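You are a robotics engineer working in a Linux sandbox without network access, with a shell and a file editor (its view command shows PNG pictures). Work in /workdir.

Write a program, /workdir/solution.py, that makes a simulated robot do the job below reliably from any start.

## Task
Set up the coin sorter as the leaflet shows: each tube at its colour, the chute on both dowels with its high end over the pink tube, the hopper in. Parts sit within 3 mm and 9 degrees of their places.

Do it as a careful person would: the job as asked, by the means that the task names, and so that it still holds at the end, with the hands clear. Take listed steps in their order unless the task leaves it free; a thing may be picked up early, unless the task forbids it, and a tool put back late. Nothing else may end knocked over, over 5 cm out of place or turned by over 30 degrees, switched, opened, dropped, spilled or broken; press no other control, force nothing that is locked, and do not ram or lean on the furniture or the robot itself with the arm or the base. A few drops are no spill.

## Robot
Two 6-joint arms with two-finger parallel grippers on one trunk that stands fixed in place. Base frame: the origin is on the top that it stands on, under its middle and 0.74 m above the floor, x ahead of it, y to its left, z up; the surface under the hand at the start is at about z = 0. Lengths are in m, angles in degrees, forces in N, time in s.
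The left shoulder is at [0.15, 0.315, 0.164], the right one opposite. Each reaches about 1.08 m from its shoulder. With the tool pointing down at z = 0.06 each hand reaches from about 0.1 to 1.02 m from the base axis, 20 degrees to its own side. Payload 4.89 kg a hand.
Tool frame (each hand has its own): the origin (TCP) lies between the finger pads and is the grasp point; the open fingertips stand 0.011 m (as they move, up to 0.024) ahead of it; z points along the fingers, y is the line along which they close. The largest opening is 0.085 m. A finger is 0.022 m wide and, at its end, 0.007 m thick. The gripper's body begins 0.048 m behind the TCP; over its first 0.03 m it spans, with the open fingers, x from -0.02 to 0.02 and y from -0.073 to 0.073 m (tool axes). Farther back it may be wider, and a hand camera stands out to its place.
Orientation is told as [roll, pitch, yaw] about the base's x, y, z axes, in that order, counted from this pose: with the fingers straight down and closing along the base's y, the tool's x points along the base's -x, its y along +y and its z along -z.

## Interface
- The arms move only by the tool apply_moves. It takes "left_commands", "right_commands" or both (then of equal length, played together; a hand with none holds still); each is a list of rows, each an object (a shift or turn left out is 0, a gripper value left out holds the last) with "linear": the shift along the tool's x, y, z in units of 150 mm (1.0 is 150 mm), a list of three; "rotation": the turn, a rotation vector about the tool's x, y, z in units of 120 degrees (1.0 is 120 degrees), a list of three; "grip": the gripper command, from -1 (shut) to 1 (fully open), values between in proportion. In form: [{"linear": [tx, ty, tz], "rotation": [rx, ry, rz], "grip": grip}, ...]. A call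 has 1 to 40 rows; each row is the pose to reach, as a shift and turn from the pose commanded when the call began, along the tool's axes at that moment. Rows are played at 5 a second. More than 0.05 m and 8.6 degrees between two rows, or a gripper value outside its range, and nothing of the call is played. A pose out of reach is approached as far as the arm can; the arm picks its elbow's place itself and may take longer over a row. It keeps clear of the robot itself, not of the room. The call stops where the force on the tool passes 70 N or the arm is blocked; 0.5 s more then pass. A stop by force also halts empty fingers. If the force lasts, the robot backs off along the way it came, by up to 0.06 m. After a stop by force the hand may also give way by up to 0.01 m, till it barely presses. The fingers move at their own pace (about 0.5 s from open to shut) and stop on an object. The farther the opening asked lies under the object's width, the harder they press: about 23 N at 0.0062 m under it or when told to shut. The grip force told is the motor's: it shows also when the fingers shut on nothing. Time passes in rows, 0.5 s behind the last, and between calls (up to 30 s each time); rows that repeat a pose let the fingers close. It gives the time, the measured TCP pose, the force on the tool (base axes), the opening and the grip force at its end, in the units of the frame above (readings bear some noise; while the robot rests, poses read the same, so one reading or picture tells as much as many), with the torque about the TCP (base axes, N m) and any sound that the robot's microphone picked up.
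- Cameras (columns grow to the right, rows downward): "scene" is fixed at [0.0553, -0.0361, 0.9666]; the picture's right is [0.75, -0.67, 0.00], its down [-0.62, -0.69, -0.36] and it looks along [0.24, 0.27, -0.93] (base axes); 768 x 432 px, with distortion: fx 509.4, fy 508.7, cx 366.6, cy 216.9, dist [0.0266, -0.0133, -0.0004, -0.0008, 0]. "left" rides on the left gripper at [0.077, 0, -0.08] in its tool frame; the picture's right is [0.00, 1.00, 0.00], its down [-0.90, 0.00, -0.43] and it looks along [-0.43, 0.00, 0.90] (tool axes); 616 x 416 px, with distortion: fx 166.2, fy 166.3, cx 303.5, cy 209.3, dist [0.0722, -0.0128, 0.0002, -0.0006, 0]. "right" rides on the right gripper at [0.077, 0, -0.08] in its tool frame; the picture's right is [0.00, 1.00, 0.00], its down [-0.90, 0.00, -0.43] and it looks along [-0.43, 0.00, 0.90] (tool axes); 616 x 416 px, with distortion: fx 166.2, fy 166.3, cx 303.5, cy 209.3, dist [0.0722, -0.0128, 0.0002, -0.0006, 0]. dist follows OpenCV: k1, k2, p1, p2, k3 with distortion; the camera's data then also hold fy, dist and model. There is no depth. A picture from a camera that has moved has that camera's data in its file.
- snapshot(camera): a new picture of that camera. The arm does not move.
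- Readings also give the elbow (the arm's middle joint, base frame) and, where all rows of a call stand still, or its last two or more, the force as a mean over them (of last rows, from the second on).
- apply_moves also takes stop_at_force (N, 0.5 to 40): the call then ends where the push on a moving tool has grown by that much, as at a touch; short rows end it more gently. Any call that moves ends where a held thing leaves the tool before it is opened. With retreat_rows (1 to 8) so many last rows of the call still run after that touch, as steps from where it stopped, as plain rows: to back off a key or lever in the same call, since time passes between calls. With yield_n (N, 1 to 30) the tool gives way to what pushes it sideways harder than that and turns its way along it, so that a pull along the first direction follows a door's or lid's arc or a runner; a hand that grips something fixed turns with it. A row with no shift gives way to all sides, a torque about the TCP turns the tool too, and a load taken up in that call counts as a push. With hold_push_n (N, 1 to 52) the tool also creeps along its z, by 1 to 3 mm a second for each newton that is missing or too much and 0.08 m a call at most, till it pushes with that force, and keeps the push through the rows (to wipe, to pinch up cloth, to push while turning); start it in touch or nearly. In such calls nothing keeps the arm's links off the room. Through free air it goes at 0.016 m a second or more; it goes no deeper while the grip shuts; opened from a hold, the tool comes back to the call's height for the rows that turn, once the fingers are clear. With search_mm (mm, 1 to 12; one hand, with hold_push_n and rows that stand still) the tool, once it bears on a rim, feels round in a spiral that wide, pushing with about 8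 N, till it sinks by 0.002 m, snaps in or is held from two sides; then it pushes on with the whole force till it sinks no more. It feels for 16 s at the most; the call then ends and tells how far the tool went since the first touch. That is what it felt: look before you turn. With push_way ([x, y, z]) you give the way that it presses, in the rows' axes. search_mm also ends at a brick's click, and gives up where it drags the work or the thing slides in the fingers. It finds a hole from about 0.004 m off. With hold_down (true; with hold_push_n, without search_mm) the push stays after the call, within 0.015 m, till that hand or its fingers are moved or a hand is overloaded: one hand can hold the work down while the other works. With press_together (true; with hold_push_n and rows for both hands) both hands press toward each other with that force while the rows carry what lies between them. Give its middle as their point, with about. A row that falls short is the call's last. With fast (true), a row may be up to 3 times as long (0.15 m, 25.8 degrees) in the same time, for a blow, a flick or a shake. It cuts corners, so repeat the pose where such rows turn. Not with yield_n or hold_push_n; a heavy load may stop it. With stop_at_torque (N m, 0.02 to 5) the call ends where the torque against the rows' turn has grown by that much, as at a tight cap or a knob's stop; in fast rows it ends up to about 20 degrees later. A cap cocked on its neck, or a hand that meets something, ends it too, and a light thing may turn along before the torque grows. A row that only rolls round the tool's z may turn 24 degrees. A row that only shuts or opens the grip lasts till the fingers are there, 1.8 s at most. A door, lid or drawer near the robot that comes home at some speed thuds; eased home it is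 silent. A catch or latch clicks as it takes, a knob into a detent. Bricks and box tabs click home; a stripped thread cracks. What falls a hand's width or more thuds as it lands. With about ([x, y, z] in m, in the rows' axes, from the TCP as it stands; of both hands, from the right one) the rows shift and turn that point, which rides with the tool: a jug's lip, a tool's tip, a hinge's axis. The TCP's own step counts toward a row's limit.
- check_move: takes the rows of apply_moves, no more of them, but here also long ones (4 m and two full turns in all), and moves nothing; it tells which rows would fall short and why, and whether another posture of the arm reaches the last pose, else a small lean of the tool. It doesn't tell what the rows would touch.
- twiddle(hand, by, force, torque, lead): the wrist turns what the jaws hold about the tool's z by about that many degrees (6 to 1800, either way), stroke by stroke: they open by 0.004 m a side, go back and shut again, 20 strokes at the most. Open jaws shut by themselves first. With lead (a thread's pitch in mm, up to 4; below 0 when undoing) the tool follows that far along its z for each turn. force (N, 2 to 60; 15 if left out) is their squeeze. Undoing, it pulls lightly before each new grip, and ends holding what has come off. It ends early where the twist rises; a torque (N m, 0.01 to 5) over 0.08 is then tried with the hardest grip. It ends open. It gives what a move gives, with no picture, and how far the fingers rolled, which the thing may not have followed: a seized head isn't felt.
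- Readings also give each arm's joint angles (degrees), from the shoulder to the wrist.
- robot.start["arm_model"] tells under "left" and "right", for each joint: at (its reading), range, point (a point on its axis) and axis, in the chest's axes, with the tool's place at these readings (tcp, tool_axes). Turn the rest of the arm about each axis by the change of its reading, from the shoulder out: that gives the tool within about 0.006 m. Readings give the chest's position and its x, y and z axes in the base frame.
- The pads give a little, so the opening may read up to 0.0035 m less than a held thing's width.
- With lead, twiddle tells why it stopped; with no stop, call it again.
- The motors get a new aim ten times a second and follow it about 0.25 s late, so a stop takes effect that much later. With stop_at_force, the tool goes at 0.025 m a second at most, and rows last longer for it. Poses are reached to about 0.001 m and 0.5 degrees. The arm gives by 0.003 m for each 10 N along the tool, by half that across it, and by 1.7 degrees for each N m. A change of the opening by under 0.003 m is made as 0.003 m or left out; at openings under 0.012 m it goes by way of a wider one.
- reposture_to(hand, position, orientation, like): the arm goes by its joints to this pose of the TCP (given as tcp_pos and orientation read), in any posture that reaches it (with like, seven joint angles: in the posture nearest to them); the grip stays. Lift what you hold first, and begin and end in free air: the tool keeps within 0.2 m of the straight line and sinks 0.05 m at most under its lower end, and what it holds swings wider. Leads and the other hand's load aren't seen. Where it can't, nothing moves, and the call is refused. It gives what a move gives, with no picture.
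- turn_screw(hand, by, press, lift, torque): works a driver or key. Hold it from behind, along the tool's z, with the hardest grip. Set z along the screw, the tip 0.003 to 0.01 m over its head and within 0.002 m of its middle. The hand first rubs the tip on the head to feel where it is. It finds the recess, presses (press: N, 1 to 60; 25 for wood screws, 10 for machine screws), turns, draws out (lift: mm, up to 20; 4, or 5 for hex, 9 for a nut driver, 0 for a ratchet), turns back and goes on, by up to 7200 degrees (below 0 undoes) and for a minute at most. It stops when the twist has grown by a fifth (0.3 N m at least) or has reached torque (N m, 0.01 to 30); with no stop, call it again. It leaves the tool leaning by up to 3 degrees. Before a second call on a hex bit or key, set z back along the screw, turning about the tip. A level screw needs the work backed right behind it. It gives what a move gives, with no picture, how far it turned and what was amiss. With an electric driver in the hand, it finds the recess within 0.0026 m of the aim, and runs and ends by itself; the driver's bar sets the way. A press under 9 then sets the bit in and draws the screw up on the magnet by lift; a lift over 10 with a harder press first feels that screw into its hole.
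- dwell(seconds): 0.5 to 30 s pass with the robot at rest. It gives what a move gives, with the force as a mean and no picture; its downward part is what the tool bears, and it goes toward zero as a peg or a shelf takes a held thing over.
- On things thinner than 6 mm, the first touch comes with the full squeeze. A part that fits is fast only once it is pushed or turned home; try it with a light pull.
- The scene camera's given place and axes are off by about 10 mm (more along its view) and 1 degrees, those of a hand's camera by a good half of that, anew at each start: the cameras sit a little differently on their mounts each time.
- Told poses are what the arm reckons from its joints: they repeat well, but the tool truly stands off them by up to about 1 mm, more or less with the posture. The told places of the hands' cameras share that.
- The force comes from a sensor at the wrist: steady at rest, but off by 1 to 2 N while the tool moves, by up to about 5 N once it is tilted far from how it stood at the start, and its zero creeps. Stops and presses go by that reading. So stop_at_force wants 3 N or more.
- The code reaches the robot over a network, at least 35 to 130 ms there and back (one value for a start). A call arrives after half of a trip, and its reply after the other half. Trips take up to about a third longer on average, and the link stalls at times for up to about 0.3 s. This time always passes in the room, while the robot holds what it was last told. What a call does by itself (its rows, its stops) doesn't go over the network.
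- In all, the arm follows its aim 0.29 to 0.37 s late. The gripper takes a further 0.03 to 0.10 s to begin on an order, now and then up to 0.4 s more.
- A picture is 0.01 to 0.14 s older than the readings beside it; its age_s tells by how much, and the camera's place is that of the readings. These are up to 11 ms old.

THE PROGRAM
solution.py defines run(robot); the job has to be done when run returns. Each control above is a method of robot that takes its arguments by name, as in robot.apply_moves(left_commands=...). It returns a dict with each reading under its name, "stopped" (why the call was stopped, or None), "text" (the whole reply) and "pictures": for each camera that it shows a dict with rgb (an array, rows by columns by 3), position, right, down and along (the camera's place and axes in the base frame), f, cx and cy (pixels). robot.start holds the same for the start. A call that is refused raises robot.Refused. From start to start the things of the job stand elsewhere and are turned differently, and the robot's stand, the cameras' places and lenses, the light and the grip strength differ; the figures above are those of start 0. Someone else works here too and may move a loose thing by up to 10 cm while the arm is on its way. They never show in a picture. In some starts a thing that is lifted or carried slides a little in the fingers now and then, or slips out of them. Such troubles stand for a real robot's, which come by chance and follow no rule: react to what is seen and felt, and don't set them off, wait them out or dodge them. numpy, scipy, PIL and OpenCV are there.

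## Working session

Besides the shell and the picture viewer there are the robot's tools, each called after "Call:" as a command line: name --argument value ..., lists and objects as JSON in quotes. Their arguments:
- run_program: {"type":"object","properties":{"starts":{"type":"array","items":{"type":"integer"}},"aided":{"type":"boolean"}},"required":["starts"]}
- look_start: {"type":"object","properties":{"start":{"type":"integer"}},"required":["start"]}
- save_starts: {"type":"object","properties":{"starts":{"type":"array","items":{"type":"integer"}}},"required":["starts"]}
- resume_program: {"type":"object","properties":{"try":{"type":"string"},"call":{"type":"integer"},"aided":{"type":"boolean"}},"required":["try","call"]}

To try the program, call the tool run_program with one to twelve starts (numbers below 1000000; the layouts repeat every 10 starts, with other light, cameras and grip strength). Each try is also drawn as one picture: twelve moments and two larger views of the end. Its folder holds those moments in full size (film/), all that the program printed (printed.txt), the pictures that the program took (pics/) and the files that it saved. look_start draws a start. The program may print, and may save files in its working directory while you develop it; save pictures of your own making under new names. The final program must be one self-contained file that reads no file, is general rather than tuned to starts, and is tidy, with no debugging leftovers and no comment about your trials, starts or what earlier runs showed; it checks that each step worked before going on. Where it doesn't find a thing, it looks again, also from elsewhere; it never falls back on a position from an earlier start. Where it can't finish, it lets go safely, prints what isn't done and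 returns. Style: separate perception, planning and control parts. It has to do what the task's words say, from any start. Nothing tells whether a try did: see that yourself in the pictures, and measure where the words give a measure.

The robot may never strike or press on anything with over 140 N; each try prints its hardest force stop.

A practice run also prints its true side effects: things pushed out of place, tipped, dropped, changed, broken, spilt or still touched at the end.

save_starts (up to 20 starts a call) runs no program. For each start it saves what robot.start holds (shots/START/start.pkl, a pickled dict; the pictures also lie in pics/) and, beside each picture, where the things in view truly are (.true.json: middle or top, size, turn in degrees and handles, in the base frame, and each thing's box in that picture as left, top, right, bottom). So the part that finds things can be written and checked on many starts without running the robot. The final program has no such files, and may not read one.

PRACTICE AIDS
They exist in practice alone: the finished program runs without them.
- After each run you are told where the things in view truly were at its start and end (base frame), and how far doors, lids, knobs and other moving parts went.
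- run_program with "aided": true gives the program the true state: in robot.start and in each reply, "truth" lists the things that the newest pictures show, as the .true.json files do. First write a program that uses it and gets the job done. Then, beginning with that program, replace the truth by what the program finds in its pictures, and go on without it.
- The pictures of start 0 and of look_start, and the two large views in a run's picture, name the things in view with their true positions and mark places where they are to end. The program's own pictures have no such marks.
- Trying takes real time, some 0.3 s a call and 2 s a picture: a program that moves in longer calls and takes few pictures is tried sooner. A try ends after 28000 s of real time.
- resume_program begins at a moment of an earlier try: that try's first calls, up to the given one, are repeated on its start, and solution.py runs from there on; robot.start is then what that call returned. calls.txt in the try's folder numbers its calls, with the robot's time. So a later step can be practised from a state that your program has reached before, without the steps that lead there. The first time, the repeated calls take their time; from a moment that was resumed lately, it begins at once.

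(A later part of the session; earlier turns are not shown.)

```bash
cd /workdir; cat src/c_perception.py
```

```text
# ======================================================================================
# Perception
# ======================================================================================

Sighting = namedtuple("Sighting", "pose colour support")

# How far a fit may leave its first guess: shifts and turns along the axes of its pivot.
STANDING = np.array([0.01, 0.01, 0.0004, 0.1, 0.1, 8.0])
LOOSE = np.array([0.01, 0.01, 0.004, 6.0, 6.0, 15.0])
PINCHED = np.array([0.006, 0.0005, 0.006, 0.4, 10.0, 0.4])
MOUNTING = np.array([0.006, 0.006, 0.009, 0.8, 0.8, 0.8])

# Colours as log(red / green) and log(blue / green): the palest and the deepest shade, and a spread.
SHADES = {"pink": ((0.36, 0.15), (0.78, 0.31), 0.075), "yellow": ((0.13, -0.48), (0.27, -1.35), 0.075),
          "green": ((-0.21, -0.14), (-0.58, -0.32), 0.08), "blue": ((-0.16, 0.17), (-0.52, 0.31), 0.06),
          "purple": ((0.14, 0.30), (0.36, 0.60), 0.08), "table": ((0.19, -0.09), (0.31, -0.21), 0.04),
          "wood": ((0.11, -0.18), (0.18, -0.27), 0.04), "card": ((0.30, -0.30), (0.42, -0.46), 0.05),
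          "grey": ((0.01, 0.02), (0.06, -0.03), 0.045)}
COMMONEST_SHADES = np.array([(0.27, -0.17), (0.15, -0.22), (0.05, -0.02)])
WORK_AREA = np.array([(-0.03, -0.45), (0.66, 0.98)])


def told_pose(picture):
    axes = np.column_stack([picture["right"], picture["down"], picture["along"]])
    return frame(Rotation.from_matrix(axes).as_matrix(), picture["position"])


def sample(image, pixels, method=cv2.INTER_LINEAR):
    """The image's values at an array of pixels with two leading axes."""
    return cv2.remap(image, pixels.astype(np.float32), None, method, borderMode=cv2.BORDER_REPLICATE)


def chroma_of(image):
    logs = np.log(image + 6)
    return logs[..., ::2] - logs[..., 1:2]


def likeness(chroma, palest, deepest, spread):
    span = np.subtract(deepest, palest, dtype=np.float32)
    offset = chroma - np.float32(palest)
    offset -= np.clip(offset @ span / (span @ span), 0, 1)[..., None] * span
    return np.exp(-0.5 * (offset[..., 0] ** 2 + offset[..., 1] ** 2) / spread ** 2)


class Camera:
    """What has been learnt about one hand's camera: how it truly sits, and its colour cast."""

    def __init__(self):
        self.correction = np.eye(4)
        self.is_calibrated = False
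        self.cast = None

    def balance(self, image):
        """Finds the cast at which a view of the table shows most table top, light wood and white."""
        pixels = image[::4, ::4].reshape(-1, 3)
        chroma = chroma_of(pixels[(pixels.mean(1) > 45) & (pixels.max(1) < 245)])
        casts = grid(*[np.arange(-0.2, 0.2, 0.008)] * 2, 0)[:, :2]
        counts = np.histogram2d(*chroma.T, 200, [(-0.8, 0.8)] * 2)[0]
        cells = ((casts[:, None] + COMMONEST_SHADES + 0.8) / 0.008).astype(int)
        density = cv2.GaussianBlur(counts, (0, 0), 2)[cells[..., 0], cells[..., 1]]
        self.cast = np.float32(casts[np.argmax(np.log(density + 1).sum(1))])


class View:
    """One picture, with the geometry to project into it."""

    def __init__(self, picture, camera, opening, robot_solids=()):
        self.camera, self.told = camera, told_pose(picture)
        self.tool = self.told @ invert(CAMERA_MOUNT)
        self.image = cv2.GaussianBlur(picture["rgb"].astype(np.float32), (0, 0), 0.6)
        if camera.cast is None:
            camera.balance(self.image)
        self.lens = np.array([[picture["f"], 0, picture["cx"]], [0, picture["fy"], picture["cy"]], [0, 0, 1]])
        self.distortion = np.array(picture["dist"], float)
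        self.robot_solids = [solid.at(self.tool) for solid in gripper_solids(round(opening, 3))] + list(robot_solids)

    @property
    def pose(self):
        return self.told @ self.camera.correction

    @property
    def eye(self):
        return place_of(self.pose)

    def project(self, points):
        """Pixels of the points, and whether they fall inside the picture."""
        x, y, z = np.moveaxis((points - self.eye) @ self.pose[:3, :3], -1, 0)
        x, y = x / np.maximum(z, 0.01), y / np.maximum(z, 0.01)
        square = np.minimum(x * x + y * y, 5.5)
        k1, k2, p1, p2, _ = self.distortion
        scale = 1 + square * (k1 + k2 * square) + 2 * (p1 * y + p2 * x)
        u = self.lens[0, 0] * (x * scale + p2 * square) + self.lens[0, 2]
        v = self.lens[1, 1] * (y * scale + p1 * square) + self.lens[1, 2]
        height, width = self.image.shape[:2]
        return np.stack([u, v], -1), (z > 0.02) & (u > 2) & (u < width - 3) & (v > 2) & (v < height - 3)

    def rays(self, pixels):
        flat = cv2.undistortPoints(np.asarray(pixels, float).reshape(-1, 1, 2), self.lens, self.distortion)[:, 0]
        return unit(np.c_[flat, np.ones(len(flat))]) @ self.pose[:3, :3].T

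    @cached_property
    def robot_depth(self):
        """How far each ray goes before it meets the robot, for every third pixel."""
        rows, columns = np.mgrid[1:self.image.shape[0] + 1:3, 1:self.image.shape[1] + 1:3]
        rays = self.rays(np.stack([columns, rows], -1))
        depth = np.full(len(rays), np.inf)
        for solid in self.robot_solids:
            toward = solid.corners - self.eye
            near = rays @ unit(toward.mean(0)) > min((unit(toward) @ unit(toward.mean(0))).min(), 1) - 0.03
            depth[near] = np.minimum(depth[near], solid.entry(self.eye, rays[near], 0.002))
        return depth.reshape(rows.shape)

    def locate(self, points):
        """Pixels of the points, and whether they are in the picture and not behind the robot."""
        pixels, inside = self.project(points)
        cells = (pixels * inside[..., None] + 0.5).astype(int) // 3
        return pixels, inside & (length(points - self.eye) < self.robot_depth[cells[..., 1], cells[..., 0]])

    @cached_property
    def tones(self):
        """One map for each tone: how well the pixels match it."""
        chroma, brightness = chroma_of(self.image) - self.camera.cast, self.image.mean(-1)
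        lit = np.clip((brightness - 8) / 14, 0, 1)
        maps = {tone: lit * likeness(chroma, *SHADES[tone]) for tone in SHADES}
        maps["grey"] *= np.clip((brightness - 30) / 30, 0, 1)
        maps["light"] = np.log(brightness + 12)
        maps["dark"] = -maps["light"]
        return np.array([maps[tone] for tone in TONES[:-2]], np.float32)

    def tone(self, name):
        return self.tones[TONES.index(name)]


def find_edges(view, pixels, normals, tones, reach):
    """For each pixel, the offset along its normal of the likeliest edge, and how clear that is."""
    steps = np.arange(-np.ceil(reach.max()) - 2.5, np.ceil(reach.max()) + 2.6, 0.5)
    track = pixels[:, None] + steps[:, None] * normals[:, None]
    sideways = normals[:, None, ::-1] * (1, -1)
    profile = sum(sample(view.image, track + side * sideways, cv2.INTER_CUBIC) for side in (-1, 0, 1)) / 3
    light = profile.mean(-1)
    response = length(profile[:, 4:-2] - profile[:, 2:-4]) / np.sqrt(3)
    ridge = tones == TONES.index("ridge")
    response[ridge] = np.minimum(light[:, 3:-3] - light[:, 6:], light[:, 3:-3] - light[:, :-6])[ridge] * 0.2
    response[ridge] += (0.8 * light[:, 3:-3] - 0.4 * (light[:, 6:] + light[:, :-6]))[ridge]
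    clarity = np.clip(response / (3 + 0.07 * light[:, 3:-3]) - 0.4, 0, 1.5)
    for tone in set(tones) - {TONES.index("any"), TONES.index("ridge")}:
        values = sample(view.tones[tone], track[tones == tone])
        clarity[tones == tone] *= np.clip(0.25 + 5 * (values[:, 6:] - values[:, :-6]), 0, 1)
    before, here, after = response[:, :-2], response[:, 1:-1], response[:, 2:]
    offsets = steps[4:-4] + 0.25 * (before - after) / np.minimum(before - 2 * here + after, -1e-6)
    clarity = clarity[:, 1:-1] * (here >= before) * (here > after) * (np.abs(offsets) < 1.3 * reach[:, None])
    best = np.arange(len(pixels)), np.argmax(clarity * np.exp(-np.square(steps[4:-4] / reach[:, None])), 1)
    return offsets[best], np.minimum(clarity[best], 1)


def edge_errors(shape, pose, view, others, reach):
    """Visible outline points, the gradient of their offset in pixels, that offset and its weight."""
    pose = shape.facing(pose, view.eye)
    eye = carry(invert(pose), view.eye)
    edges = shape.outline(eye)
    points, along, inward, tones = moved_edges(pose, edges)
    pixels, seen = view.locate(points)
    seen &= ~hidden(shape.walls, eye, edges.points + 0.002 * unit(eye - edges.points), -0.0002)
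    seen &= ~hidden(others, view.eye, points + 0.004 * unit(view.eye - points), 0.0005)
    if seen.sum() < 4:
        return None
    points, along, inward, tones, pixels = (values[seen] for values in (points, along, inward, tones, pixels))
    slopes = (view.project(points[:, None] + 1e-5 * np.eye(3))[0] - pixels[:, None]) / 1e-5
    normals = unit(np.einsum("nij,ni->nj", slopes, along))[:, ::-1] * (1, -1)
    gradients = np.einsum("nij,nj->ni", slopes, normals)
    flip = np.where(dot(gradients, inward) < 0, -1, 1)[:, None]
    reach = np.clip(reach * length(gradients), 1.3, 12)
    offsets, clarity = find_edges(view, pixels, normals * flip, tones, reach)
    return points, gradients * flip, offsets, clarity / (1 + np.square(3 * offsets / reach))


def leverage(pivot, points, gradients):
    """How offsets change with a small shift and turn of the points about the pivot."""
    points, gradients = carry(invert(pivot), points), gradients @ pivot[:3, :3]
    return np.c_[gradients, np.radians(np.cross(points, gradients))]


def fit(shape, pose, views, slack, others=(), pivot=None, reach=0.006, calibrate=False):
    """Moves a pose till the shape's outline lies on the pictures' edges.

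    Gives the pose and the share of the outline that was found. With `calibrate` the camera's
    place on the hand is fitted along with it.
    """
    pivot = shift(*carry(pose, shape.middle)) if pivot is None else pivot
    camera, total, support = views[0].camera, np.zeros(6), 0.0
    for scale in (1, 0.8, 0.6, 0.4, 0.25, 0.15, 0.1, 0.1):
        measured = [(view, edge_errors(shape, pose, view, others, scale * reach)) for view in views]
        measured = [(view, *errors) for view, errors in measured if errors]
        if not measured:
            return pose, 0.0
        rates = np.vstack([np.c_[leverage(pivot, points, gradients), -leverage(view.pose, points, gradients)]
                           for view, points, gradients, _, _ in measured])
        offsets, weights = (np.concatenate([entry[i] for entry in measured]) for i in (3, 4))
        stiffness = np.r_[slack, MOUNTING * (1 if calibrate else 1e-4)] ** -2.0
        pull = stiffness * np.r_[total, step_of(camera.correction) * calibrate]
        weighted = rates.T * weights / (0.5 + scale) ** 2
        step = np.linalg.solve(weighted @ rates + np.diag(stiffness), weighted @ offsets - pull)
        pose, total = pivot @ motion(step[:6]) @ invert(pivot) @ pose, total + step[:6]
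        support = weights.sum() / (len(weights) + 8)
        if calibrate:
            camera.correction = camera.correction @ motion(step[6:])
    return pose, support


def colour_match(shape, poses, views, others=(), doubt=0.3):
    """For each pose, how well the pictures show the shape's colours there and not around it.

    A coloured patch that no picture shows counts as a match of `doubt`.
    """
    points = np.vstack([patch.points for patch in shape.patches])
    member = np.repeat(np.eye(len(shape.patches)), [len(patch.points) for patch in shape.patches], 0)
    tones, wanted, weights = np.array([(TONES.index(p.tone), p.wanted, p.weight) for p in shape.patches]).T
    hits, counts = np.zeros((2, len(poses), len(weights)))
    for view in views:
        facing = shape.facing(poses, view.eye)
        places = carry(facing, points)
        pixels, seen = view.locate(places)
        eyes = carry(invert(facing), view.eye[None])
        seen &= ~hidden(shape.walls, eyes, points + 0.002 * unit(eyes - points), -0.0003)
        seen &= ~hidden(others, view.eye, places + 0.004 * unit(view.eye - places))
        columns, rows = np.moveaxis((pixels * seen[..., None] + 0.5).astype(int), -1, 0)
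        trust = seen * np.minimum(0.35 / length(places - view.eye), 1.5) ** 2
        hits += (trust * view.tones[(member @ tones).astype(int), rows, columns]) @ member
        counts += trust @ member
    shares = (np.where(wanted, hits, counts - hits) + 0.2 * np.where(wanted, doubt, 0.75)) / (counts + 0.2)
    return np.exp(np.log(0.05 + 0.95 * shares) @ weights / weights.sum())


def guesses(shape, views, others, area, rests, random):
    """Poses at rest in the area that put one of the shape's coloured spots on a pixel of that colour."""
    patches = [patch for patch in shape.patches if patch.wanted and patch.weight >= 0.4]
    count = (5000 if shape.is_round else 16000) // (len(views) * len(patches))
    poses = []
    for view, patch in product(views, patches):
        mask = np.float32(view.tone(patch.tone) > 0.45)
        if not mask.any():
            continue
        chances = 1 / np.sqrt(cv2.blur(mask, (31, 31))[mask > 0])
        rays = view.rays(random.choice(np.argwhere(mask)[:, ::-1], 6 * count, p=chances / chances.sum()))
        spun = turn(UP, random.uniform(0, 360, len(rays))) @ random.choice(rests, len(rays))
        spots = np.einsum("nij,nj->ni", spun[:, :3, :3], random.choice(patch.points, len(rays))) + place_of(spun)
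        places = view.eye + rays * ((spots[:, 2] - view.eye[2]) / np.minimum(rays[:, 2], -1e-3))[:, None]
        placed = frame(position=places - spots) @ spun
        middles = carry(placed, shape.middle[None])[:, 0, :2]
        usable = np.all((middles > area[0]) & (middles < area[1]), 1) & (spots[:, 2] < view.eye[2])
        covered = np.any([solid.distance(np.c_[middles, np.zeros(len(rays))]) < 1e-3 for solid in others], 0)
        usable &= covered == (carry(spun, shape.body[0].corners)[..., 2].min(1) > 0.002)
        usable[usable] = ~hidden(others, view.eye, places[usable] + 0.004 * UP)
        poses += list(placed[usable][:count])
    return np.array(poses)


def distinct(shape, poses, scores, count, cell):
    """The best poses, no two of which put the shape's two ends into the same cells."""
    order = np.argsort(-scores)
    ends = (0.06 * UP, 0 * UP) if shape.is_round else (0.05 * AHEAD, -0.05 * AHEAD)
    cells = carry(poses[order], ends).reshape(len(poses), -1) // cell
    return poses[order[np.sort(np.unique(cells, axis=0, return_index=True)[1])[:count]]]


def search(shape, views, others=(), area=WORK_AREA, rests=None):
    """The best sighting of a thing that rests somewhere in the area, or None."""
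    random = np.random.default_rng(2)
    poses = guesses(shape, views, others, area, np.array(rests or shape.stands), random)
    if len(poses) == 0:
        return None
    for spread, kept in ((0.008, 100), (0.006, 60), (0.004, 40), (0.003, 25), (0.002, 15), (0.001, 10)):
        poses = distinct(shape, poses, colour_match(shape, poses, views), kept, 0.02)
        poses = np.repeat(poses, 1200 // kept, 0)
        steps = random.normal(size=(len(poses), 6)) * spread * (1, 1, 0, 0, 0, 60 / length(shape.skin).max())
        steps[::1200 // kept] = 0
        pivots = frame(position=carry(poses, shape.middle[None])[:, 0])
        poses = pivots @ motion(steps) @ invert(pivots) @ poses
    poses = distinct(shape, poses, colour_match(shape, poses, views), 10, 0.02)
    poses = distinct(shape, poses, colour_match(shape, poses, views, others), 6, 0.02)
    return max((sight(shape, pose, views, others, STANDING) for pose in poses), key=merit)


def sight(shape, pose, views, others, slack, pivot=None, reach=0.005):
    pose, support = fit(shape, pose, views, slack, others, pivot, reach)
    return Sighting(pose, colour_match(shape, pose[None], views, others, 0.65)[0], support)


def merit(sighting):
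    return sighting.colour * (0.3 + sighting.support) if sighting else 0.0


def around(place, reach=0.13):
    return place[:2] + np.c_[[-reach, reach]]


def exposure(shape, pose, view, others):
    """The share of the thing that a picture could show, less for a thing that is far off."""
    points = carry(pose, shape.skin[::max(len(shape.skin) // 60, 1)])
    seen = view.locate(points)[1] & ~hidden(others, view.eye, points + 0.004 * unit(view.eye - points))
    return np.mean(seen * np.minimum(0.3 / length(points - view.eye), 1) ** 2)


def votes(views, points, others, mask_of):
    """For each point, in how many views it falls on the mask, and how many show it at all."""
    hits, counts = np.zeros((2, *points.shape[:-1]))
    for view in views:
        pixels, seen = view.locate(points)
        seen[seen] = ~hidden(others, view.eye, points[seen], 0.005)
        columns, rows = np.moveaxis((pixels * seen[..., None] + 0.5).astype(int), -1, 0)
        hits, counts = hits + seen * mask_of(view)[rows, columns], counts + seen
    return hits, counts


def find_clutter(views, known):
    """Columns round tall, coloured things that are no part of the job."""
    def coloured(view):
        return cv2.dilate(np.uint8(view.tones[:len(COLOURS)].max(0) > 0.4), np.ones((5, 5)))

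    points = grid(*(np.arange(low, high, 0.015) for low, high in WORK_AREA.T), np.arange(0.09, 0.24, 0.015))
    hits, counts = votes(views, points, known, coloured)
    points = points[(hits >= 3) & (hits > 0.85 * counts)]
    points = points[np.all([solid.distance(points) > 0.03 for solid in known], 0)]
    cells = np.unique(points[:, :2] // 0.06, axis=0, return_inverse=True)[1]
    clumps = [points[cells == cell] for cell in set(cells) if np.sum(cells == cell) >= 3]
    rim = ring(0.02, 0.02, 8)[:, None]
    return [Solid(*(clump + rim), *((clump + rim) * (1, 1, 0))) for clump in clumps]


def find_bare_spots(views, known):
    """Places with nothing but table top and known things all round them."""
    spots = grid(*(np.arange(low + 0.1, high, 0.03) for low, high in WORK_AREA.T), 0)
    around = np.vstack([ring(0.02, 0, 8), ring(0.045, 0, 16), ring(0, 0, 1)])
    hits, counts = votes(views, spots[:, None] + around, known, lambda view: view.tone("table") + view.tone("grey") > 0.15)
    covered = np.any([solid.distance(spots[:, None] + around) < 0.025 for solid in known], 0)
    return spots[np.all((hits > 0.6 * counts) | covered, 1)]


class Tracker:
    """Keeps the scene in step with what the hands' cameras show."""

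    CONVINCING = 0.36

    def __init__(self, scene):
        self.scene = scene

    def others(self, shape):
        return self.scene.solids(shape)

    def find(self, shape, views, area=WORK_AREA, fallen=False, better_than=0.0):
        """Searches the views for a thing; tells whether it was found."""
        rests = shape.stands + shape.falls * fallen
        sighting = search(shape, views, self.scene.solids(*self.scene.riders(shape)), area, rests)
        found = merit(sighting) > max(self.CONVINCING, better_than)
        if found:
            self.scene.put(shape, sighting.pose)
        return found

    def confirm(self, shape, views):
        """Refines the pose of a thing that should be in the views, following it if it was moved."""
        pose = self.scene.poses[shape]
        sighting = sight(shape, pose, views, self.others(shape), STANDING if tilt_of(pose) < 3 else LOOSE)
        area = around(self.scene.middle(shape))
        if merit(sighting) < self.CONVINCING + 0.06 and self.find(shape, views, area, True, merit(sighting) + 0.08):
            return True
        if merit(sighting) > self.CONVINCING:
            self.scene.put(shape, sighting.pose)
        return merit(sighting) > self.CONVINCING

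    def watch(self, view, *left_out):
        """Follows loose things that the view shows to have left their places."""
        for shape, pose in list(self.scene.poses.items()):
            if shape in left_out or shape in self.scene.seated or exposure(shape, pose, view, self.others(shape)) < 0.5:
                continue
            if colour_match(shape, pose[None], [view], self.others(shape), 0.65)[0] < 0.45:
                self.find(shape, [view], around(self.scene.middle(shape)), True, 0.45)

    def calibrate(self, views):
        """Fits the camera's place on the hand to views of the base; tells whether they all agree."""
        camera, pose, others = views[0].camera, self.scene.poses[BASE], self.others(BASE)
        for _ in range(2):
            pose = fit(BASE, pose, views, STANDING * (1, 1, 2, 1, 1, 1), others, reach=0.008, calibrate=True)[0]
        supports = [fit(BASE, pose, [view], STANDING / 100, others)[1] for view in views]
        camera.is_calibrated = min(supports) > 0.3
        if camera.is_calibrated:
            self.scene.put(BASE, pose)
        else:
            camera.correction = np.eye(4)
        return camera.is_calibrated

    def held(self, load, view):
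        """The load as it now sits in the fingers, where it may have slid down or swung."""
        part, tool = load.shape, view.tool
        kept = sight(part, tool @ load.pose, [view], (), PINCHED / 1000, tool)
        best = sight(part, kept.pose, [view], (), PINCHED, tool, 0.003)
        if best.support < 0.5:
            sweep = np.degrees(0.008 / np.abs(carry(load.pose, part.skin)).max())
            slid = [shift(z=-drop) @ tool @ turn(LEFT, sweep * steps) @ load.pose
                    for drop, steps in product((0, 0.005, 0.01), range(-3, 4))]
            best = max([best] + [sight(part, pose, [view], (), PINCHED, tool) for pose in slid], key=merit)
        has_slid = best.support > kept.support + 0.1 and merit(best) > self.CONVINCING
        self.scene.poses[part] = (best if has_slid else kept).pose
        return load._replace(pose=invert(tool) @ self.scene.poses[part])

    def sits(self, part, views):
        """Whether the views show the part in its seat."""
        sighting = sight(part, self.scene.seat(part), views, self.others(part), STANDING)
        return merit(sighting) > self.CONVINCING and self.scene.is_at_seat(part, sighting.pose)
```

```bash
cd /workdir; cat src/d_planning.py
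```

```text
# ======================================================================================
# Planning
# ======================================================================================

HOVER = 0.065
SURVEY_HEIGHT = 0.30
ROOMY = 0.03
SEAT_TILT, MAX_TILT = 32, 55
TABLE = Solid.box((-0.3, 1.2), both(1.2), (-0.05, 0))
MAST = [Solid.rod((0, 0, 0), (0, 0, 0.07), 0.058), Solid.box((-0.13, 0.078), both(0.03), (0.06, 0.105)),
        Solid.rod((-0.015, 0, 0.1), (-0.155, 0, 0.8), 0.028)]

# The room's walls are not looked for: the arms stay this side of the work's far edge and of their own feet.
FENCE = [Solid.box((0.68, 1.2), both(1.2), (0, 1.2)), Solid.box(both(1.2), (-1.2, -0.57), (0, 1.2))]

Load = namedtuple("Load", "shape pose width")
Transfer = namedtuple("Transfer", "cost arm load pick place to_seat")


class Arm:
    """Kinematics of one arm in its elbow-up posture.

    The joints are: heading, shoulder, elbow, wrist pitch, wrist swing and tool roll.
    """

    UPPER, FORE, WRIST, OFFSET, HAND = 0.425, 0.392, 0.100, 0.134, 0.242
    LOW, HIGH = np.array([[-168, -92, 14, -62, 25, -173], [168, 109, 158, 269, 155, 173]])
    GIRTHS = np.array([0.065, 0.052, 0.06, 0.06, 0.072, 0.065, 0.045])
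    BEADS = (3, 9, 3, 9, 3, 3, 3)

    def __init__(self, side, shoulder):
        self.side, self.shoulder = side, np.asarray(shoulder, float)
        self.sign = 1 if side == "right" else -1
        self.foot = Solid.rod(self.shoulder * (1, 1, 0), self.shoulder + 0.05 * UP, 0.075)
        self.radii = np.repeat(self.GIRTHS, self.BEADS)
        self.parked = np.array([6, -10, 80, 70, 90, 0.0] if side == "right" else [165, -12, 60, 48, 90, 90.0])

    def plane(self, heading):
        forward = carry(turn(UP, heading), AHEAD[None])[:, 0]
        return forward, self.sign * np.cross(UP, forward)

    def solve(self, poses):
        """Joint angles for tool poses; rows of NaN where a pose is out of reach."""
        x, z = poses[:, :3, 0], poses[:, :3, 2]
        wrist = place_of(poses) - self.HAND * z - self.shoulder
        aside = np.arcsin(np.minimum(self.OFFSET / length(wrist[:, :2]), 1))
        heading = wrap(bearing(wrist) - self.sign * np.degrees(aside))
        forward, lateral = self.plane(heading)
        slope = np.arctan2(-dot(z, forward), -z[:, 2]) + np.pi / 2
        link = np.sin(slope)[:, None] * forward + np.cos(slope)[:, None] * UP
        out, high = dot(wrist - self.WRIST * link, forward), (wrist - self.WRIST * link)[:, 2]
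        cosine = (out ** 2 + high ** 2 - self.UPPER ** 2 - self.FORE ** 2) / (2 * self.UPPER * self.FORE)
        elbow = np.arccos(np.clip(cosine, -1, 1))
        lift = np.arctan2(out, high) - np.arctan2(self.FORE * np.sin(elbow), self.UPPER + self.FORE * np.cos(elbow))
        roll = np.arctan2(dot(np.cross(x, link), z), -dot(link, x))
        joints = np.c_[heading, np.degrees([lift, elbow, lift + elbow + np.pi / 2 - slope]).T,
                       angle_between(z, lateral), np.degrees(roll)]
        joints[np.any((joints < self.LOW) | (joints > self.HIGH), 1) | (aside > 1.2)] = np.nan
        return joints

    def chain(self, joints):
        """The corner points of the arm and the tool's pose for rows of joint angles."""
        forward, lateral = self.plane(joints[:, 0])
        lift, elbow, pitch, sway, roll = np.radians(joints[:, 1:].T)[..., None]

        def leaning(angle):
            return np.sin(angle) * forward + np.cos(angle) * UP

        link = leaning(lift + elbow - pitch + np.pi / 2)
        z = np.cos(sway) * lateral + np.sin(sway) * leaning(lift + elbow - pitch + np.pi)
        x = -np.cos(roll) * link - np.sin(roll) * np.cross(z, link)
        aside = self.OFFSET * lateral
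        steps = [self.shoulder + 0 * z, aside, self.UPPER * leaning(lift), -aside, self.FORE * leaning(lift + elbow),
                 aside, self.WRIST * link, 0.06 * z]
        corners = np.cumsum(np.stack(steps, 1), 1)
        return corners, frame(np.stack([x, np.cross(z, x), z], -1), corners[:, 6] + self.HAND * z)

    def solids(self, joints):
        corners, tool = self.chain(joints[None])
        links = [Solid.rod(a, b + radius * unit(b - a), radius) for a, b, radius in zip(corners[0], corners[0, 1:], self.GIRTHS)]
        return [self.foot] + links, tool[0]

    def clearance(self, joints, points, obstacles):
        """The least room, up to ROOMY, that the arm and points on its tool have on a way."""
        if np.isnan(joints).any():
            return -np.inf
        corners, tool = self.chain(joints)
        beads = np.concatenate([np.linspace(corners[:, i], corners[:, i + 1], count + 1, axis=1)[:, 1:]
                                for i, count in enumerate(self.BEADS)], 1)
        hand = carry(tool, points)
        own = length(hand[:, ::12, None] - beads[:, None, :9]) - self.radii[:9]
        room = min(ROOMY, own.min() - 0.01, self.foot.distance(hand[:, ::3]).min())
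        for cloud, radii in ((hand.reshape(-1, 3), 0.0), (beads.reshape(-1, 3), np.tile(self.radii, len(joints)))):
            radii = np.broadcast_to(radii, len(cloud))
            x, y, z = cloud.T.copy()
            for solid in obstacles:
                low, high = solid.corners.min(0) - room - radii.max(), solid.corners.max(0) + room + radii.max()
                near = (z < high[2]) & (x > low[0]) & (x < high[0]) & (y > low[1]) & (y < high[1])
                if near.any():
                    room = min(room, (solid.distance(cloud[near]) - radii[near]).min())
                if room < 0:
                    return room
        return room


def raised(pose, height):
    return shift(z=height) @ pose


def cheapest(options, count=None):
    """The feasible ones of options that begin with their cost, in its order."""
    return sorted((option for option in options if np.isfinite(option[0])), key=lambda option: option[0])[:count]


def opening_for(width):
    return round(width + 0.011, 3)


class Planner:
    """Finds ways and grasps for one arm at a time, the other one being parked."""

    def __init__(self, scene, arms):
        self.scene, self.arms = scene, arms
        self.random = np.random.default_rng(1)
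        self.fixed = {}
        for arm, other in (arms, arms[::-1]):
            links, tool = other.solids(other.parked)
            self.fixed[arm] = [Solid.rod((0, 0, 0.02), (0, 0, -0.2), 0.09).at(tool)] + links + MAST + FENCE

    def obstacles(self, arm, *left_out):
        return self.fixed[arm] + self.scene.solids(*left_out) + self.scene.clutter

    def routes(self, arm, start, goal, opening, load=None, floor=0.0):
        """Free ways between two tool poses, as lists of poses: up, across and down, lowest first."""
        points = gripper_skin(round(opening, 3))
        if load:
            points = np.vstack([points, carry(load.pose, load.shape.skin)])
        obstacles = self.obstacles(arm, load.shape if load else None) + [TABLE]
        pitch = 0.028 if load else 0.042
        ends = [arm.clearance(arm.solve(pose[None]), points, obstacles) for pose in (start, goal)]
        if ends[1] < 0 or np.isinf(ends[0]):
            return
        lowest = max(floor, min(start[2, 3], goal[2, 3]))
        for margin, rise in product((0.02, 0.006), (0, 0.025, 0.05, 0.08, 0.12, 0.17, 0.23, 0.3)):
            first, last = (self.highest(arm, pose, lowest + rise) for pose in (start, goal))
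            knots = arm.solve(np.array([first, last]))
            legs = [(straight(start, first, 0.015), ends[0]), (straight(last, goal, 0.015), ends[1])]
            if any(arm.clearance(arm.solve(leg), points, obstacles) < min(0.008, room) - 0.002 for leg, room in legs):
                continue
            room = min(margin, *(arm.clearance(knot[None], points, obstacles) for knot in knots))
            if room < min(margin, *ends):
                continue
            for vias in self.detours(arm, knots):
                joints = np.vstack([self.sweep(arm, a, b, pitch) for a, b in zip(vias, vias[1:])])
                if all(arm.clearance(joints[::every], points, obstacles) >= room - 0.002 for every in (4, 1)):
                    yield np.concatenate([straight(start, first, pitch), [first], arm.chain(joints)[1], [last],
                                          straight(last, goal, pitch)])

    @staticmethod
    def highest(arm, pose, height):
        """The pose raised to the height, or as far toward it as the arm reaches."""
        poses = raised(pose, np.linspace(0, max(height - pose[2, 3], 0), 12))
        return poses[max(np.cumprod(~np.isnan(arm.solve(poses)[:, 0])).sum() - 1, 0)]

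    def detours(self, arm, knots):
        """The direct way, then ways that do most of their turning over some place near it."""
        yield knots
        tools = arm.chain(knots)[1]
        for _ in range(10):
            share = self.random.uniform(0.1, 0.9)
            place = place_of(tools[0] * (1 - share) + tools[1] * share) + self.random.normal(0, 0.07, 3)
            place[2] = self.random.uniform(*sorted(tools[:, 2, 3]))
            vias = np.repeat(arm.solve((shift(*place) @ TOOL_DOWN)[None]), 2, 0)
            vias[:, 5] = knots[:, 5] + self.random.uniform(0, 0.5, 2) * (knots[::-1, 5] - knots[:, 5])
            if not np.isnan(vias).any():
                yield np.vstack([knots[0], vias, knots[1]])

    @staticmethod
    def sweep(arm, a, b, pitch):
        """Evenly spaced joint angles after a, close enough together to be played as rows."""
        poses = arm.chain(np.linspace(a, b, 30))[1]
        shifts, turns = gap(poses[:-1], poses[1:])
        count = int(np.ceil(29 * max(shifts.max() / pitch, turns.max() / 7, np.abs(b - a).max() / 232, 0.01)))
        return np.linspace(a, b, count + 1)[1:]

    @staticmethod
    def equivalents(part, pose):
        """The poses that look the same as this one; among those of a lying part, y is level in two."""
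        if not part.is_round:
            return pose[None]
        if abs(pose[2, 2]) < 0.99:
            pose = part.facing(pose, place_of(pose) + UP)
        return pose @ turn(UP, np.arange(0, 360, 15))

    def best_stance(self, arm, load, pose, max_tilt=MAX_TILT, roll=None):
        """The cheapest tool pose for holding a part at a pose, with its cost.

        A round part is best left unspun or, if a wrist roll is given, spun to suit that.
        """
        tools = self.equivalents(load.shape, pose) @ invert(load.pose)
        spins = wrap(np.arange(len(tools)) * 360 / len(tools))
        allowed = (180 - tilt_of(tools) < max_tilt) & (np.abs(tools[:, 2, 1]) < 0.3)
        if not allowed.any():
            return np.inf, None
        tools, spins = tools[allowed], spins[allowed]
        joints = np.stack([arm.solve(raised(tools, height)) for height in np.linspace(0, HOVER, 4)], 1)
        costs = (180 - tilt_of(tools)) / 12 + np.abs(spins if roll is None else joints[:, 0, 5] - roll) / 180
        costs += np.maximum(np.abs(joints[:, 0, 5]) - 150, 0) / 20 + np.maximum(joints[:, 0, 2] - 150, 0) / 8
        best, obstacles = (np.inf, None), self.obstacles(arm, load.shape)
        for i in sorted(np.flatnonzero(~np.isnan(joints).any((1, 2))), key=costs.__getitem__):
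            if costs[i] >= best[0]:
                break
            if carry(tools[i], gripper_skin(round(load.width, 3)))[:, 2].min() > 0:
                room = arm.clearance(joints[i], gripper_skin(opening_for(load.width)), obstacles)
                cost = costs[i] + 2 * (1 - room / ROOMY) ** 2 + 4 * max(1 - room / 0.008, 0)
                if room > 0.001 and cost < best[0]:
                    best = cost, tools[i]
        return best

    def can_descend(self, arm, load, pick):
        joints = arm.solve(raised(pick, np.linspace(0, HOVER, 4)))
        return arm.clearance(joints, gripper_skin(opening_for(load.width)), self.obstacles(arm, load.shape)) > 0

    def free_places(self, part, rests, near, count=12):
        """Poses in which the part would rest on bare table with room round it, the nearest first."""
        headings = np.arange(0, 1 if part.is_round and tilt_of(rests[0]) < 1 else 360, 45)
        spun = np.vstack([turn(UP, headings) @ shift(*-carry(rest, part.middle) * (1, 1, 0)) @ rest for rest in rests])
        solids = self.scene.solids(part) + self.scene.clutter + MAST + [arm.foot for arm in self.arms]
        spots, taken, poses = self.scene.spots, [], []
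        for spot in spots[np.argsort(length(spots - near))]:
            if len(taken) == count or any(length(spot - other) < 0.05 for other in taken):
                continue
            points = carry(shift(*spot) @ spun, part.skin[::7])
            room = np.min([solid.distance(points).min(1) for solid in solids], 0)
            overhang = length(points[:, :, None, :2] - spots[:, :2]).min(2).max(1)
            fitting = spun[(room > 0.03) & (overhang < 0.05)]
            taken += [spot] * min(len(fitting), 1)
            poses += list(shift(*spot) @ fitting)
        return poses

    def resting_places(self, arm, load, tool):
        """Poses on bare table at which a held part can be put down, standing if that can be done."""
        for rests in (load.shape.stands[:1], load.shape.lays):
            stances = [self.best_stance(arm, load, pose, MAX_TILT + 5) for pose in self.free_places(load.shape, rests, place_of(tool))]
            yield from (place @ load.pose for _, place in cheapest(stances, 5))

    def moves(self, part, arms):
        """Transfers for the part, best first: to its seat, else to a place from which it can be taken there.

        The search goes back from the seat: before it the part may be stood up, and before that laid in the open.
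        """
        source = self.scene.poses[part]
        holds = [(arm, Load(part, invert(hold.pose), hold.width)) for arm in arms for hold in part.grasps]
        takeable = {i for i, hold in enumerate(holds) if self.best_stance(*hold, source)[1] is not None}

        def endings_at(goals, max_tilt):
            stances = [(onward, i, *self.best_stance(*hold, pose, max_tilt)) for onward, pose in goals for i, hold in enumerate(holds)]
            return cheapest([(onward + cost, i, place) for onward, i, cost, place in stances])

        def transfers(endings, to_seat):
            for cost, i, place in [ending for ending in endings if ending[1] in takeable][:10]:
                arm, load = holds[i]
                more, pick = self.best_stance(arm, load, source, roll=arm.solve(place[None])[0, 5])
                yield Transfer(cost + more + 1.5 * arms.index(arm), arm, load, pick, place, to_seat)

        def cost_from(pose, endings):
            onward = {i: cost for cost, i, _ in endings[::-1]}
            is_source = gap(pose, source)[0] < 0.03 and angle_between(pose[:3, 2], source[:3, 2]) < 30
            return min((cost + self.best_stance(*holds[i], pose)[0] for i, cost in onward.items() if not is_source), default=np.inf)

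        endings = endings_at([(0.0, self.scene.seat(part))], SEAT_TILT)
        yield from cheapest(transfers(endings, True), 6)
        for rests in (part.stands[:1], part.lays):
            stops = [(cost_from(pose, endings), pose) for pose in self.free_places(part, rests, place_of(source))]
            endings = endings_at(cheapest(stops, 16), MAX_TILT)
            yield from cheapest(transfers(endings, False), 6)


def viewpoint(place, height, heading, aside=0.0):
    """The upright tool pose whose camera looks along a heading at a place, from some way aside."""
    return shift(place[0], place[1], height) @ turn(UP, heading) @ shift(0.07 - aside) @ TOOL_DOWN


def viewpoints(place, heights=(0.17, 0.24, 0.3), headings=(0, 90, -90, 180), aside=0.0):
    return [viewpoint(place, height, heading, aside) for height in heights for heading in headings]


def glances(place):
    """Two close, slanting views of a place, from different sides."""
    return [viewpoints(place, (0.13, 0.18, 0.25), headings, 0.09) for headings in ((0, 180, 30, -150), (90, -90, 120, -60))]


def side_views(base):
    """Two views of the base's long side, which show the tubes under the chute."""
    across = wrap(bearing(base[:, 1]) + np.array([0, 180]))
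    across = across[np.argsort(np.abs(across))]
    return [[viewpoint(carry(base, x * AHEAD), height, heading, aside)
             for heading, aside, height in product(across, (0.16, 0.12, 0.2), (0.17, 0.26))] for x in both(0.06)]


def calibration_poses(base):
    """Views of the base from all sides; each comes with higher ones to fall back on."""
    stances = [(0.06, 0, 0, 0.14), (-0.06, 180, 0, 0.14), (0, 90, 0, 0.15), (0, -90, 0, 0.15), (0, 0, 30, 0.17), (0, 180, 30, 0.17)]
    return [[base @ shift(x, 0, z + rise) @ turn(UP, heading) @ turn(LEFT, -pitch) @ TOOL_DOWN for rise in (0, 0.04, 0.08)]
            for x, heading, pitch, z in stances]
```

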